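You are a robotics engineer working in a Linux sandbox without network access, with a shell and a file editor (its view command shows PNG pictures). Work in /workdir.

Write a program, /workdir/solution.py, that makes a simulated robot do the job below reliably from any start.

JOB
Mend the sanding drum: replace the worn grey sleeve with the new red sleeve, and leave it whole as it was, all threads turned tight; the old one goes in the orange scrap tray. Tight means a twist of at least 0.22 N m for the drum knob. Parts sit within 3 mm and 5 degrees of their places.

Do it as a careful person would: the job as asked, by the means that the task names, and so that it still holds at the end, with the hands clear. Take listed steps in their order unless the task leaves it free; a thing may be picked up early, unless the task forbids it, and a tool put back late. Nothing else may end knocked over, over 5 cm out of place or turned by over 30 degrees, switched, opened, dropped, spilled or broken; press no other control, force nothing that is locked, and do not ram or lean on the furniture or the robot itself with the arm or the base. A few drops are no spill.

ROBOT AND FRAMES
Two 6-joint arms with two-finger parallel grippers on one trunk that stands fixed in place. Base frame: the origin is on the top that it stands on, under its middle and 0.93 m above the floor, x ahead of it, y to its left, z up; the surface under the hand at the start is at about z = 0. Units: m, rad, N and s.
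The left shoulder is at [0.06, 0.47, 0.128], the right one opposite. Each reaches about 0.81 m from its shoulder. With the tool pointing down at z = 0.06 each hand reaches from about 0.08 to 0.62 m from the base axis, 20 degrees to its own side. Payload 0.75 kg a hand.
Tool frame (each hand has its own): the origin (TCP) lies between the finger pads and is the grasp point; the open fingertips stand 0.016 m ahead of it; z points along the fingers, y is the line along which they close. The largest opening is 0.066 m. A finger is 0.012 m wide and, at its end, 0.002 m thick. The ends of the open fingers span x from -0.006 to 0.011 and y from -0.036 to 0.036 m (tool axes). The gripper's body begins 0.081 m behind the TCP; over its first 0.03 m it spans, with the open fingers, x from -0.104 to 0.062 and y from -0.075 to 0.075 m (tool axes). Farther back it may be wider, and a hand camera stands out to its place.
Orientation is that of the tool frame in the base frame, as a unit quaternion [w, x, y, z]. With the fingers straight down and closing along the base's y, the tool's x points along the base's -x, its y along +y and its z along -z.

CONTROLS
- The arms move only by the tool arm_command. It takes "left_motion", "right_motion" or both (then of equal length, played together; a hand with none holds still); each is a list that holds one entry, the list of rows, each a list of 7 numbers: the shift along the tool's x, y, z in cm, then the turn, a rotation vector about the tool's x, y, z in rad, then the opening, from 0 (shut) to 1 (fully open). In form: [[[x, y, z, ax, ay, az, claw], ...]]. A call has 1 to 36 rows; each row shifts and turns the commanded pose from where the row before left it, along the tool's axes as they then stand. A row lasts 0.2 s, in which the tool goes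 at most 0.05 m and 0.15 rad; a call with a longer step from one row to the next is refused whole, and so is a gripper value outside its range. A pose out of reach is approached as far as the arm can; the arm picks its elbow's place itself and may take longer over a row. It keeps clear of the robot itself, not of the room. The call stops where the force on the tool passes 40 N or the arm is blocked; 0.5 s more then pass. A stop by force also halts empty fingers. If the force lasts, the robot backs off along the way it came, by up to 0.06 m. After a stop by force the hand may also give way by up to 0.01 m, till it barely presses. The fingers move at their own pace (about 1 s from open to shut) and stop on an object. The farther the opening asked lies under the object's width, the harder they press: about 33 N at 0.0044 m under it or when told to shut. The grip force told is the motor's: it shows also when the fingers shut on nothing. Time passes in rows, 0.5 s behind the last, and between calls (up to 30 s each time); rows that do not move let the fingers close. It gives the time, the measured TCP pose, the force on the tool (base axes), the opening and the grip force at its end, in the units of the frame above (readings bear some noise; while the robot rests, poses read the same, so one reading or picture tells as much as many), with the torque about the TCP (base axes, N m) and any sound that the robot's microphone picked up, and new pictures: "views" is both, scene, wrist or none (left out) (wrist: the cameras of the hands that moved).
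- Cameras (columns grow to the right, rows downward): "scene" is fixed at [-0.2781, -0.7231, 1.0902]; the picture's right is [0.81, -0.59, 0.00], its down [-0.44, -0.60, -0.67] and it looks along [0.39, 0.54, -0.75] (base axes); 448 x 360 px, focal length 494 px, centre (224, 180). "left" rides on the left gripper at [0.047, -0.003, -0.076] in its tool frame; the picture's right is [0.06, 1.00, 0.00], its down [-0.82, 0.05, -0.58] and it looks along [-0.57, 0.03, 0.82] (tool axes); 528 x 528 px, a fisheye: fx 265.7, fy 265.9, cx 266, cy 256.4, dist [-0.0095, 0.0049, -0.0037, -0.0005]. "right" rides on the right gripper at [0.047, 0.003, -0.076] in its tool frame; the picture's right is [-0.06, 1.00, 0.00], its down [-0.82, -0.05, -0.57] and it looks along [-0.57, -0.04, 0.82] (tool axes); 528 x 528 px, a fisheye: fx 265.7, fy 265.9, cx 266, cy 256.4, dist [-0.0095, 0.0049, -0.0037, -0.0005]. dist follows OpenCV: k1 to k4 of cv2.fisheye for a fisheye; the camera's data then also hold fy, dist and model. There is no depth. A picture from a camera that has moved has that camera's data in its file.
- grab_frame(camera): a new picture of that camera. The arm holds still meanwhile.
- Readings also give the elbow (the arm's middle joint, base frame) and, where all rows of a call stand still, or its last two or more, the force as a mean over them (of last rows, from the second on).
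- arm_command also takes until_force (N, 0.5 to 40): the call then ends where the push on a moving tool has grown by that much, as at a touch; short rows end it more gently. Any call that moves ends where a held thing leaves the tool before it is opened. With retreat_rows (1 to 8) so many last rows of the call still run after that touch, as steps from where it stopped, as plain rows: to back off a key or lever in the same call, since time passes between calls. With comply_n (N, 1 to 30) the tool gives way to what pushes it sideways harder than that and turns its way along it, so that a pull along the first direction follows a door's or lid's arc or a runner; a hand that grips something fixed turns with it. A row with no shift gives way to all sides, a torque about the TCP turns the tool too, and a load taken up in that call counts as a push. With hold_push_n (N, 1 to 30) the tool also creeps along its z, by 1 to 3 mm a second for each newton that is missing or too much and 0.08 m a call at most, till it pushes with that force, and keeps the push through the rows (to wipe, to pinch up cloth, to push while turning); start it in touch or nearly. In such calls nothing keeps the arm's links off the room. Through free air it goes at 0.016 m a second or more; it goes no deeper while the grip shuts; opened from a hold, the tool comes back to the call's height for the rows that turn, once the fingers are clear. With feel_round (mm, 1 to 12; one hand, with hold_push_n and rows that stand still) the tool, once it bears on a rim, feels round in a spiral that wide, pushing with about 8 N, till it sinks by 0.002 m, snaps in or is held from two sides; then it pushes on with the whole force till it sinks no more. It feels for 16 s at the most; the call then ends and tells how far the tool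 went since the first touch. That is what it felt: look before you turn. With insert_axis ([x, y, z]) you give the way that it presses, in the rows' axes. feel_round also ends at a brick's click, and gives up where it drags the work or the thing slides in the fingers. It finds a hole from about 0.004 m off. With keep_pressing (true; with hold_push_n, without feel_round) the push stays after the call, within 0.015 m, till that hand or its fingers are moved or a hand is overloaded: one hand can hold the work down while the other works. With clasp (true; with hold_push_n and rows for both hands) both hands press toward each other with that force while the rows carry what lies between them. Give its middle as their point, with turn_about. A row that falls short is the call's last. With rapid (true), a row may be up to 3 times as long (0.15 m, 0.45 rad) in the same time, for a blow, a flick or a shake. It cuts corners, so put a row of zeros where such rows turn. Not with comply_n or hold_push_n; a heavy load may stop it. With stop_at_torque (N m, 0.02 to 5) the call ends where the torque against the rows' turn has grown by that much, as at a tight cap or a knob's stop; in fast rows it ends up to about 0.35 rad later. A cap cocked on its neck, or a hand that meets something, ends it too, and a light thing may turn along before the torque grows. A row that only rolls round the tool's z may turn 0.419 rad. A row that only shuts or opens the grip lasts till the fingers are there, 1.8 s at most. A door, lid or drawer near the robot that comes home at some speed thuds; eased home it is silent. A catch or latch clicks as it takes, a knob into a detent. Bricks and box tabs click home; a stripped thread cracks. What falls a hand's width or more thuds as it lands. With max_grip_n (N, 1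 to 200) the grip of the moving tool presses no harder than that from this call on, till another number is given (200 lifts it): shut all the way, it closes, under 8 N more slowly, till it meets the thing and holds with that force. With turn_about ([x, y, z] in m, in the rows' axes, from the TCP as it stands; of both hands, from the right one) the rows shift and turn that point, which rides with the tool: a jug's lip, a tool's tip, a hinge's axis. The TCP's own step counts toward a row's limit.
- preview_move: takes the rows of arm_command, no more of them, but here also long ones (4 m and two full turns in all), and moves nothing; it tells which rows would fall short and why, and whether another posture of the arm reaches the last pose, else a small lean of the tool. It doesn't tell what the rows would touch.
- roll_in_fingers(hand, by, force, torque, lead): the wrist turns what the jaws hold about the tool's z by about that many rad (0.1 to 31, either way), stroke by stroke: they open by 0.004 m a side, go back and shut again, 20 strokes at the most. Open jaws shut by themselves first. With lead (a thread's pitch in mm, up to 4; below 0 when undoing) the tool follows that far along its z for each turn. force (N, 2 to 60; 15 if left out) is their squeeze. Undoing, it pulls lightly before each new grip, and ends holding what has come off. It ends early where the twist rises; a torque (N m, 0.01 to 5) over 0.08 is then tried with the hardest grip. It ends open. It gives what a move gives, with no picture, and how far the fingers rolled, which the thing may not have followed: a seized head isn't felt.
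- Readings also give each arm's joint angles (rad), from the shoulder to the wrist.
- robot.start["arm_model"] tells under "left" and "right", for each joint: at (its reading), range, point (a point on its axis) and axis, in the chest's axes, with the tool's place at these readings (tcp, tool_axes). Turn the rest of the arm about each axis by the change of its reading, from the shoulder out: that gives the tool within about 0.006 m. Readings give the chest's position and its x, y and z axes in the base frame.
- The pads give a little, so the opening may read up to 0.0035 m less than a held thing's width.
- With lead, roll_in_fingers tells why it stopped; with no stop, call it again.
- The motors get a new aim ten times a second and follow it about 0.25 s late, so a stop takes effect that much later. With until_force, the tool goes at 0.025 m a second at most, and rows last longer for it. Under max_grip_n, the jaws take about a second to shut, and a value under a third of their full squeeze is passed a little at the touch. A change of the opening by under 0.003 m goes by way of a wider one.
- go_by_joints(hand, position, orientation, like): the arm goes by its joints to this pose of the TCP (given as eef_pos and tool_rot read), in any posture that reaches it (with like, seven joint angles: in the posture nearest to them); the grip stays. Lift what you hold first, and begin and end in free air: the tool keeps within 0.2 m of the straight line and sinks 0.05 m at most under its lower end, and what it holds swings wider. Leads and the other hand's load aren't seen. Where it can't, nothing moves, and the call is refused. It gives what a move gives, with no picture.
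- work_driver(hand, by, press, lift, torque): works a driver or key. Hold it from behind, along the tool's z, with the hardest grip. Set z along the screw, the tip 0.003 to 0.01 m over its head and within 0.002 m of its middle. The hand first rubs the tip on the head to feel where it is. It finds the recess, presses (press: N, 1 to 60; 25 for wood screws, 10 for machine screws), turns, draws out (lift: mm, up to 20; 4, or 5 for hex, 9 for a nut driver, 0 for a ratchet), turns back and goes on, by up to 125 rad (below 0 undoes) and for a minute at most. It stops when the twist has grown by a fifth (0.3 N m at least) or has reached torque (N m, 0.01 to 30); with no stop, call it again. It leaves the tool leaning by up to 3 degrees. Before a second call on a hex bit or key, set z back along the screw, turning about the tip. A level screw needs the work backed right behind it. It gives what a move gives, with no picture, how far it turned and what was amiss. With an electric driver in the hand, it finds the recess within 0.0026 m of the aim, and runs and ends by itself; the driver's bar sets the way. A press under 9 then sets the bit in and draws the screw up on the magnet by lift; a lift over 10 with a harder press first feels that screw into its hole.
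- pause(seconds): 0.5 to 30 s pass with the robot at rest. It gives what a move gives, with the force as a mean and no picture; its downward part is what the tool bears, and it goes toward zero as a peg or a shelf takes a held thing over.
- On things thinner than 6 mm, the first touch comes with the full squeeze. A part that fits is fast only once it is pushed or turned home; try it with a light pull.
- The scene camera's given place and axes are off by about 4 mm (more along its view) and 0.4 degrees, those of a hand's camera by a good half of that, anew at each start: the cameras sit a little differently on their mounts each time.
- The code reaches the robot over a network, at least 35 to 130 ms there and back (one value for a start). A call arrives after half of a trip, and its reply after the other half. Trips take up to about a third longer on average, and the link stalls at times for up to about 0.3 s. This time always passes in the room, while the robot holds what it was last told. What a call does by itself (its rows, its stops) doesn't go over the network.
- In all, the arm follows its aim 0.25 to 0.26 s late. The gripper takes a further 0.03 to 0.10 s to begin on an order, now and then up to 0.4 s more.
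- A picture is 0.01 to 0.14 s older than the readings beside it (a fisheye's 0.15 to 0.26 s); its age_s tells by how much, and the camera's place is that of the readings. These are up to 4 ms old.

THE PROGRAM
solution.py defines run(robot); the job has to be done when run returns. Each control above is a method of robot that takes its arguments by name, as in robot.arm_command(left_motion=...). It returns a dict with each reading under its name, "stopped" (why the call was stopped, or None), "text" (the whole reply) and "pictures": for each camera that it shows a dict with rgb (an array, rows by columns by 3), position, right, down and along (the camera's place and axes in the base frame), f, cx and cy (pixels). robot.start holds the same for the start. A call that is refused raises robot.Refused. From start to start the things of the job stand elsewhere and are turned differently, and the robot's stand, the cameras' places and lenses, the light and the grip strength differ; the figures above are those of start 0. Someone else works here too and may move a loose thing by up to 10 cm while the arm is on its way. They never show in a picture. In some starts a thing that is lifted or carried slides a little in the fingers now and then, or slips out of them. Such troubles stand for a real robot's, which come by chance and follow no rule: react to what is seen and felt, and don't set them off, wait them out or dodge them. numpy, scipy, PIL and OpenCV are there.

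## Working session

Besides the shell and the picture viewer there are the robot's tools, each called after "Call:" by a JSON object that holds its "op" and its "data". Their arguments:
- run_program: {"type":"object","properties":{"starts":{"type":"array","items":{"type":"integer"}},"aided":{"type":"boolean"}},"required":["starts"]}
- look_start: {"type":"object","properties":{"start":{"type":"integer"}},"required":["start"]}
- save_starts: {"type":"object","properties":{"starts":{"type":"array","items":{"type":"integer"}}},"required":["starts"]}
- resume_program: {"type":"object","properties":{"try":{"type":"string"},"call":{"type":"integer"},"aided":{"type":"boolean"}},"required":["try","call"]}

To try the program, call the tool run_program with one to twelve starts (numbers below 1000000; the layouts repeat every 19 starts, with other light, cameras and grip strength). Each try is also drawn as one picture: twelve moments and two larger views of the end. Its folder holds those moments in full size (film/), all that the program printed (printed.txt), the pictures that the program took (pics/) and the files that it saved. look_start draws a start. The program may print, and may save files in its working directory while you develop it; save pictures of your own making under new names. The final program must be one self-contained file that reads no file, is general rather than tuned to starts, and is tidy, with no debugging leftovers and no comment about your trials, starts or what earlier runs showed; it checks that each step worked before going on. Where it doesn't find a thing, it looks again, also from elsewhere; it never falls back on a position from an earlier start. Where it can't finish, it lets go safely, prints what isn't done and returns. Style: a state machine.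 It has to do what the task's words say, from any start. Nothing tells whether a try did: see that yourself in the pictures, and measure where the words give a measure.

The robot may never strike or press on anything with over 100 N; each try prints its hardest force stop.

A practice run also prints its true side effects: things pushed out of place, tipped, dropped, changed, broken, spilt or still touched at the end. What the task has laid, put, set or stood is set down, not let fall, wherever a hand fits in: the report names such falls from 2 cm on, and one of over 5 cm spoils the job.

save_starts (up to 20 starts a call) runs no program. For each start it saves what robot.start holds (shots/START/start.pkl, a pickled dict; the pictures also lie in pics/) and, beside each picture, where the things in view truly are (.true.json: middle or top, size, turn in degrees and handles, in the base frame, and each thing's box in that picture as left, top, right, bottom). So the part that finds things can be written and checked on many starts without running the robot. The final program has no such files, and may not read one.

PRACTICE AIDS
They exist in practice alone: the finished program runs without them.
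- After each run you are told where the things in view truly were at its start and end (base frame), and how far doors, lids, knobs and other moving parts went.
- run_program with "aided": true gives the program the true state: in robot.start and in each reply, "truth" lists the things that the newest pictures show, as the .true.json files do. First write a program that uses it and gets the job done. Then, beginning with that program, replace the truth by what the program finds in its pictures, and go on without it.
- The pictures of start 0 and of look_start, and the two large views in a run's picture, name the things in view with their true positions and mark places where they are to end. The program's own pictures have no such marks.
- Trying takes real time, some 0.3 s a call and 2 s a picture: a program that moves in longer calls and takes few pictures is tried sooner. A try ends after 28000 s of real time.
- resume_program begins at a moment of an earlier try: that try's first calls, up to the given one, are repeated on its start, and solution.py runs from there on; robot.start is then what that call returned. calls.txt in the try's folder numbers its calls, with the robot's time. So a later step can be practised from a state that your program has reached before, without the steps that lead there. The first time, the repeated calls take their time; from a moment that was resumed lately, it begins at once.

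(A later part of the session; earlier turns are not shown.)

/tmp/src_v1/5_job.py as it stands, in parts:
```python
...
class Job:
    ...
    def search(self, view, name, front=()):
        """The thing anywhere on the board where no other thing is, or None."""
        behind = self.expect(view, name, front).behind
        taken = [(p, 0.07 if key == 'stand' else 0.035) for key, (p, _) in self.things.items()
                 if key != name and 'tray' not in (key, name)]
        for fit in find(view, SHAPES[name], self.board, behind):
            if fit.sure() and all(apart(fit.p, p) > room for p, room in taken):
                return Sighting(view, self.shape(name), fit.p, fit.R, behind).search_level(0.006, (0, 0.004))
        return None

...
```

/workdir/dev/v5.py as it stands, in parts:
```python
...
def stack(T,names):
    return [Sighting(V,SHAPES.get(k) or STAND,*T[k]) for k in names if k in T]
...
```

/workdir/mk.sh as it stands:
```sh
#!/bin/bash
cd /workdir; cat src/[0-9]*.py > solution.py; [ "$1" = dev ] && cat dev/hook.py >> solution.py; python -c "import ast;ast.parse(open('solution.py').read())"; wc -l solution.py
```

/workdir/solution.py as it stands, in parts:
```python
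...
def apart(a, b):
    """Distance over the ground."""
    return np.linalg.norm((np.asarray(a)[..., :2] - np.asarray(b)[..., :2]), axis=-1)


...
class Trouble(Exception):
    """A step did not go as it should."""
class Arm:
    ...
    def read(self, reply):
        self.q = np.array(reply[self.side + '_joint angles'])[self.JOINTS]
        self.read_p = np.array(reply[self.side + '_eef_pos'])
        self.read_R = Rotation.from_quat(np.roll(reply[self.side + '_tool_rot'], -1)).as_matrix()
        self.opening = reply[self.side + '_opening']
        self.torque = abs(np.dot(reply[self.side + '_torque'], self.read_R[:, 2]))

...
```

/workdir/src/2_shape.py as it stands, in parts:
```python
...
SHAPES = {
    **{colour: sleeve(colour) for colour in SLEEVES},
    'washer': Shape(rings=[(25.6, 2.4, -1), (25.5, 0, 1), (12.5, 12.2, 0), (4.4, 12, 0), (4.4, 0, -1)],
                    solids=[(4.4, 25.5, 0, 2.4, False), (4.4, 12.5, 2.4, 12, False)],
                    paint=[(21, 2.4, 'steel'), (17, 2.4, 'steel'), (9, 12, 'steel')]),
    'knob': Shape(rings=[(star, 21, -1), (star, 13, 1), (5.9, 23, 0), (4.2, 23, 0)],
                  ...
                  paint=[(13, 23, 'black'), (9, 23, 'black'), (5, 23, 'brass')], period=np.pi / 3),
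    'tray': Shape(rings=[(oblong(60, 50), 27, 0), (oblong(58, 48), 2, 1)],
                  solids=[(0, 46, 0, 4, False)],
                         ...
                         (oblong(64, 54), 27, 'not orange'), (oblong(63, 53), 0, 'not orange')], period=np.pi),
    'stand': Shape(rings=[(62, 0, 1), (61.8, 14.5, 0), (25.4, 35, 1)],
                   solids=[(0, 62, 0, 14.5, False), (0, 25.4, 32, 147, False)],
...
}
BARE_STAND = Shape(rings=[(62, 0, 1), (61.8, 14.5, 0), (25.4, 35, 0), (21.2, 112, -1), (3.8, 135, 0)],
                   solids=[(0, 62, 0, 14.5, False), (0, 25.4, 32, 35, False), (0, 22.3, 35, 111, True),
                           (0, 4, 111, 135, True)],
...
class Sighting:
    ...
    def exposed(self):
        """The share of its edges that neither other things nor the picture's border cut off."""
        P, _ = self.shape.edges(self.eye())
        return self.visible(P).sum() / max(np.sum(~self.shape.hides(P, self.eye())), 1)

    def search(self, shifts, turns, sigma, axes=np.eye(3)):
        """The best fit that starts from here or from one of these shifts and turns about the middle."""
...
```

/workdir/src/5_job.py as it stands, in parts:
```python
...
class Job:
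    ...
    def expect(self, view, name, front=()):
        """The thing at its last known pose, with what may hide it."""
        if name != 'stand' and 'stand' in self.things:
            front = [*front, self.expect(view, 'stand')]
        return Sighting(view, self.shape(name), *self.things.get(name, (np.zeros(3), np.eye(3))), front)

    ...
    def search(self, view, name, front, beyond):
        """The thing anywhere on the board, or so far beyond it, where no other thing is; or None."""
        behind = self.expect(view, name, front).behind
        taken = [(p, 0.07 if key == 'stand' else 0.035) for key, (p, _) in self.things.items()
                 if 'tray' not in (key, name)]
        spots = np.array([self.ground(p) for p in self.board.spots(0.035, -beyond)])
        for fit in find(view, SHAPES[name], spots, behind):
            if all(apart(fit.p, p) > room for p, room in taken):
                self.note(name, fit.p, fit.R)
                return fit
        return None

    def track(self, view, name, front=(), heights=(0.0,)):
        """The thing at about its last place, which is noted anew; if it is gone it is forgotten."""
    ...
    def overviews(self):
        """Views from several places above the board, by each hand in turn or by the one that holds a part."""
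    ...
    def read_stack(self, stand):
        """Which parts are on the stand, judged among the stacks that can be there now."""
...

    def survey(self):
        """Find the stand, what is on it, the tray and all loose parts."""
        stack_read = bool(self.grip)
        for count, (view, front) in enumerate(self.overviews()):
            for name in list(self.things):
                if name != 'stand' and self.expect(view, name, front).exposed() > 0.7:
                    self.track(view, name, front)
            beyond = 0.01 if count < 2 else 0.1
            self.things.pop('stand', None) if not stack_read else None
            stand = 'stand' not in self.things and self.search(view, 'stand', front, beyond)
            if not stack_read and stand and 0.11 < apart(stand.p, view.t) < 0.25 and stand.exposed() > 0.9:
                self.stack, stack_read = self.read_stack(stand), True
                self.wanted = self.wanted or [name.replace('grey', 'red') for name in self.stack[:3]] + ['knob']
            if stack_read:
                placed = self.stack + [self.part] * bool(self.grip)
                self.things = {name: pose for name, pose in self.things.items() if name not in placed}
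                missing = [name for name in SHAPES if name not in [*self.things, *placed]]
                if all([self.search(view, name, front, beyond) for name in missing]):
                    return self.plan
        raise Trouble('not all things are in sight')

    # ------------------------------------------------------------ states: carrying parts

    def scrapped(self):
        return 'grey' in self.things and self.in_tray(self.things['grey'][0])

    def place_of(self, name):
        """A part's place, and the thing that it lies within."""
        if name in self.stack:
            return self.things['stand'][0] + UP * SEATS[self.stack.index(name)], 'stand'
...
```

```bash
cd /workdir && python - <<'E'
def cut(f,a,b,new):
    s=open(f).read();i=s.index(a);j=s.index(b,i) if b else len(s);open(f,'w').write(s[:i]+new+s[j:])
f='src/5_job.py'
cut(f,"    def survey","    # ------------------------------------------------------------ states: carrying",'''    def survey(self):
        """Find the stand, what is on it, the tray and all loose parts."""
        stack_read = bool(self.grip)
        for count, (view, front) in enumerate(self.overviews()):
            beyond = 0.01 if count < 2 else 0.1
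            if not stack_read:
                stand = self.search(view, 'stand', front, beyond)
                if not (stand and 0.11 < apart(stand.p, view.t) < 0.25 and stand.exposed() > 0.9):
                    continue
                self.stack, stack_read = self.read_stack(stand), True
                self.wanted = self.wanted or [name.replace('grey', 'red') for name in self.stack[:3]] + ['knob']
            loose = [name for name in SHAPES if name not in self.stack + [self.part] * bool(self.grip)]
            self.things = {name: self.things[name] for name in loose if name in self.things}
            for name in list(self.things):
                if self.expect(view, name, front).exposed() > 0.7:
                    self.track(view, name, front)
            if all([self.search(view, name, front, beyond) for name in loose if name not in self.things]):
                return self.plan
        raise Trouble('not all things are in sight')

''')
s=open(f).read();s=s.replace("""                 if 'tray' not in (key, name)]""","""                 if key != name and 'tray' not in (key, name)]""");open(f,'w').write(s)
# stand and tray first
f='src/2_shape.py';s=open(f).read()
i=s.index("    **{colour: sleeve");j=s.index("    'tray': Shape");k=s.index("    'stand': Shape");l=s.index("}\nBARE_STAND")
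s=s[:i]+s[k:l]+s[j:k]+s[i:j]+s[l:];open(f,'w').write(s)
E
./mk.sh dev; python -m pyflakes solution.py 2>/dev/null | head
```

```text
1538 solution.py
```

Call:
{"op": "run_program", "data": {"starts": [0,4], "aided": true}}

```text
start 0: the program ran to its end; ended at 1406 s after 817 calls; force stops 0; side effects: none; picture: runs/016_start0/film.png
truly, at the start (base frame, m): sanding drum stand middle [0.276, -0.001, 0.079], turned -52.0 degrees; new red sleeve middle [0.129, 0.009, 0.03], turned 23.0 degrees; yellow sleeve middle [0.276, -0.001, 0.104], turned -52.0 degrees; flange washer middle [0.276, -0.001, 0.129], turned -52.0 degrees; drum knob middle [0.276, -0.001, 0.146], turned -52.0 degrees; worn grey sleeve middle [0.276, -0.001, 0.066], turned -52.0 degrees; scrap top [0.208, -0.199, 0.015], turned -86.0 degrees; orange scrap tray middle [0.208, -0.199, 0.025], turned -86.0 degrees; sanding drum kit board middle [0.243, 0.024, 0.006], turned -86.0 degrees; sanding drum leaflet middle [0.605, -0.107, 0.133], turned -92.0 degrees
truly, at the end (base frame, m): sanding drum stand middle [0.276, -0.033, 0.079], turned -16.0 degrees; new red sleeve middle [0.276, -0.034, 0.066], turned 56.0 degrees; yellow sleeve middle [0.277, -0.033, 0.104], turned -15.0 degrees; flange washer middle [0.277, -0.033, 0.129], turned -15.0 degrees; drum knob middle [0.276, -0.033, 0.146], turned 150.0 degrees; worn grey sleeve middle [0.208, -0.198, 0.034], turned -48.0 degrees; scrap top [0.208, -0.199, 0.015], turned -86.0 degrees; sanding drum kit board middle [0.243, 0.024, 0.006], turned -86.0 degrees; orange scrap tray middle [0.208, -0.199, 0.025], turned -86.0 degrees; sanding drum leaflet middle [0.605, -0.107, 0.133], turned -92.0 degrees
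Trouble in fit: the red does not sit right in the fingers
Trouble in survey: not all things are in sight
Trouble in survey: not all things are in sight
Trouble in survey: not all things are in sight
Trouble in survey: not all things are in sight
Trouble in survey: not all things are in sight
Trouble in survey: not all things are in sight
Trouble in survey: not all things are in sight
Trouble in survey: not all things are in sight
Trouble in screw: the stand is not where it was
Trouble in screw: the fingers do not get down round the knob
Trouble in screw: the fingers do not get down round the knob
Trouble in screw: the fingers do not get down round the knob
Trouble in screw: the fingers do not get down round the knob
Trouble in screw: the fingers do not get down round the knob
Trouble in screw: the fingers do not get down round the knob
Trouble in screw: the fingers do not get down round the knob
Trouble in screw: the fingers do not get down round the knob
Trouble in screw: the fingers do not get down round the knob
Trouble in screw: the fingers do not get down round the knob
Trouble in screw: the fingers do not get down round the knob
Not done: tighten the knob

start 4: the program ran to its end; ended at 1591 s after 694 calls; force stops 0; side effects: sd worn was dropped, not set down; picture: runs/016_start4/film.png
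truly, at the start (base frame, m): sanding drum stand middle [0.353, 0.065, 0.079], turned -94.0 degrees; new red sleeve middle [0.347, 0.196, 0.03], turned -123.0 degrees; yellow sleeve middle [0.353, 0.065, 0.104], turned -94.0 degrees; flange washer middle [0.353, 0.065, 0.129], turned -94.0 degrees; drum knob middle [0.353, 0.065, 0.146], turned -94.0 degrees; worn grey sleeve middle [0.353, 0.065, 0.066], turned -94.0 degrees; scrap top [0.289, -0.147, 0.015], turned -83.0 degrees; orange scrap tray middle [0.289, -0.147, 0.025], turned -83.0 degrees; sanding drum kit board middle [0.314, 0.077, 0.006], turned -83.0 degrees; sanding drum leaflet middle [0.654, 0.038, 0.133], turned -92.0 degrees
truly, at the end (base frame, m): sanding drum stand middle [0.347, 0.07, 0.079], turned -85.0 degrees; new red sleeve middle [0.347, 0.196, 0.03], turned -123.0 degrees; yellow sleeve middle [0.174, 0.242, 0.03], turned -84.0 degrees; flange washer middle [0.327, 0.3, 0.017], turned -86.0 degrees; drum knob middle [0.257, 0.214, 0.023], turned 59.0 degrees; worn grey sleeve middle [0.347, 0.07, 0.066], turned -75.0 degrees; scrap top [0.289, -0.147, 0.015], turned -83.0 degrees; long cardboard box middle [0.34, -0.68, 0.1], turned -178.0 degrees; orange scrap tray middle [0.289, -0.147, 0.025], turned -83.0 degrees
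Trouble in lift: the grey does not come up
Trouble in survey: not all things are in sight
Trouble in survey: not all things are in sight
Trouble in survey: not all things are in sight
Trouble in survey: not all things are in sight
Trouble in survey: not all things are in sight
Trouble in survey: not all things are in sight
Trouble in survey: not all things are in sight
Trouble in survey: not all things are in sight
Trouble in survey: not all things are in sight
Trouble in survey: not all things are in sight
Trouble in survey: not all things are in sight
Trouble in survey: not all things are in sight
Trouble in survey: not all things are in sight
Trouble in survey: not all things are in sight
Trouble in survey: not all things are in sight
Trouble in survey: not all things are in sight
Trouble in survey: not all things are in sight
Trouble in survey: not all things are in sight
Trouble in survey: not all things are in sight
Trouble in survey: not all things are in sight
Not done: put the red on the drum; put the yellow on the drum; put the washer on the drum; put the knob on the drum; tighten the knob; put the grey in the tray
```

```bash
cd /workdir; grep -n -E "^==|^##|TRUTH|STOP|SOUND" runs/016_start0/log.txt | cut -c1-160 | sed -n 1,110p
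```

```text
1:== find_board None t=0 real=0
4:== survey None t=17 real=25
12:== plan None t=27 real=38
14:== unscrew knob t=36 real=42
24:== unscrew knob t=58 real=66
32:== unscrew knob t=76 real=86
40:== unscrew knob t=92 real=104
48:== unscrew knob t=109 real=121
56:== unscrew knob t=122 real=136
64:== unscrew knob t=134 real=150
76:== unscrew knob t=150 real=171
88:== lift knob t=165 real=190
91:== deliver knob t=166 real=193
94:== set_down knob t=172 real=199
100:== plan knob t=183 real=211
102:== fetch washer t=188 real=214
109:== lift washer t=200 real=226
112:== deliver washer t=203 real=230
115:== set_down washer t=208 real=236
121:== plan washer t=219 real=251
123:== fetch yellow t=225 real=254
130:== lift yellow t=241 real=270
133:== deliver yellow t=244 real=275
138:== set_down yellow t=251 real=282
144:== plan yellow t=262 real=294
146:== fetch grey t=267 real=296
153:== lift grey t=286 real=312
156:== deliver grey t=290 real=319
160:== set_down grey t=297 real=325
166:== plan grey t=308 real=337
168:== fetch red t=312 real=340
177:== lift red t=331 real=356
180:== deliver red t=333 real=359
184:== fit red t=340 real=367
202:## Trouble in fit: the red does not sit right in the fingers
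203:== recover red t=359 real=397
206:== survey red t=368 real=410
276:## Trouble in survey: not all things are in sight
277:== recover red t=426 real=482
279:== survey red t=429 real=485
349:## Trouble in survey: not all things are in sight
350:== recover red t=485 real=551
352:== survey red t=489 real=554
423:## Trouble in survey: not all things are in sight
424:== recover red t=545 real=618
426:== survey red t=548 real=620
496:## Trouble in survey: not all things are in sight
497:== recover red t=605 real=689
499:== survey red t=608 real=691
565:## Trouble in survey: not all things are in sight
566:== recover red t=665 real=754
568:== survey red t=668 real=756
640:## Trouble in survey: not all things are in sight
641:== recover red t=726 real=821
643:== survey red t=730 real=824
709:## Trouble in survey: not all things are in sight
710:== recover red t=790 real=891
712:== survey red t=794 real=894
783:## Trouble in survey: not all things are in sight
784:== recover red t=851 real=955
786:== survey red t=854 real=957
795:== plan red t=856 real=961
797:== fetch yellow t=856 real=961
805:== lift yellow t=868 real=974
808:== deliver yellow t=870 real=978
812:== fit yellow t=879 real=990
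832:== plan yellow t=894 real=1015
834:== fetch washer t=899 real=1018
841:== lift washer t=914 real=1033
844:== deliver washer t=915 real=1036
847:== fit washer t=924 real=1046
867:== plan washer t=943 real=1074
869:== fetch knob t=947 real=1077
876:== lift knob t=959 real=1088
879:== deliver knob t=961 real=1092
883:== fit knob t=970 real=1103
892:== screw knob t=976 real=1113
894:== screw knob t=980 real=1121
902:== screw knob t=994 real=1138
910:== screw knob t=1008 real=1158
918:== screw knob t=1024 real=1183
926:== screw knob t=1037 real=1205
934:== screw knob t=1054 real=1232
942:== screw knob t=1067 real=1258
949:   STOP stopped in row 16 (left hand): the torque grew by the amount asked; the commanded pose is now the measured one [1.4, -3.5, 4.0] 0.02
951:   STOP stopped in row 2 (left hand): the held thing left the tool; the commanded pose is now the measured one [-2.6, 3.1, -6.0] 0.03
953:   STOP stopped in row 3 (left hand): the torque grew by the amount asked; the commanded pose is now the measured one [0.8, 0.2, 0.3] 0.08
955:   STOP stopped in row 2 (left hand): the held thing left the tool; the commanded pose is now the measured one [-1.4, 2.4, 0.3] 0.03
957:   STOP stopped in row 2 (left hand): the torque grew by the amount asked; the commanded pose is now the measured one [0.8, -2.3, 1.6] 0.05
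960:== screw knob t=1087 real=1296
962:   TRUTH stand [0.264, 0.001, 0.079] 0 -> [0.283, -0.013, 0.094] 17
963:   TRUTH red [0.264, 0.0, 0.066] 0 -> [0.281, -0.017, 0.081] 17
964:   TRUTH yellow [0.264, 0.0, 0.104] 0 -> [0.288, -0.007, 0.117] 17
965:   TRUTH washer [0.264, 0.0, 0.129] 0 -> [0.292, -0.001, 0.141] 17
966:   TRUTH knob [0.264, 0.001, 0.146] 0 -> [0.294, 0.003, 0.158] 17
970:## Trouble in screw: the stand is not where it was
971:== recover knob t=1092 real=1308
973:   TRUTH stand [0.283, -0.013, 0.094] 17 -> [0.276, -0.033, 0.079] 0
974:   TRUTH red [0.282, -0.017, 0.082] 17 -> [0.276, -0.034, 0.066] 0
975:   TRUTH yellow [0.288, -0.007, 0.118] 17 -> [0.277, -0.033, 0.104] 0
976:   TRUTH washer [0.292, -0.001, 0.141] 17 -> [0.277, -0.033, 0.129] 0
977:   TRUTH knob [0.294, 0.004, 0.158] 17 -> [0.276, -0.033, 0.146] 0
978:== survey knob t=1096 real=1315
986:== plan knob t=1099 real=1322
988:== screw knob t=1104 real=1327
998:## Trouble in screw: the fingers do not get down round the knob
999:== recover knob t=1126 real=1353
1001:== survey knob t=1128 real=1355
1009:== plan knob t=1135 real=1366
1011:== screw knob t=1140 real=1369
```

```bash
cd /workdir && grep -n -E "^==|^##|TRUTH|STOP|SOUND" runs/016_start4/log.txt | cut -c1-160 | sed -n 1,40p
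```

```text
1:== find_board None t=0 real=0
4:== survey None t=19 real=27
12:== plan None t=28 real=40
14:== unscrew knob t=40 real=46
25:== unscrew knob t=60 real=69
33:== unscrew knob t=76 real=87
41:== unscrew knob t=93 real=103
49:== unscrew knob t=110 real=120
57:== unscrew knob t=123 real=135
65:== unscrew knob t=138 real=151
77:== unscrew knob t=158 real=176
89:== lift knob t=177 real=199
92:== deliver knob t=179 real=202
95:== set_down knob t=185 real=208
101:== plan knob t=198 real=223
103:== fetch washer t=198 real=223
112:== lift washer t=213 real=238
115:== deliver washer t=216 real=243
120:== set_down washer t=222 real=251
126:== plan washer t=235 real=266
128:== fetch yellow t=235 real=266
137:== lift yellow t=249 real=279
140:== deliver yellow t=252 real=284
144:== set_down yellow t=259 real=292
150:== plan yellow t=270 real=303
152:== fetch grey t=270 real=304
161:== lift grey t=289 real=319
164:## Trouble in lift: the grey does not come up
165:== recover grey t=294 real=326
167:== survey grey t=298 real=329
234:## Trouble in survey: not all things are in sight
235:== recover grey t=359 real=394
237:== survey grey t=363 real=397
305:## Trouble in survey: not all things are in sight
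306:== recover grey t=421 real=468
308:== survey grey t=425 real=471
376:## Trouble in survey: not all things are in sight
377:== recover grey t=483 real=542
379:== survey grey t=487 real=544
446:## Trouble in survey: not all things are in sight
```

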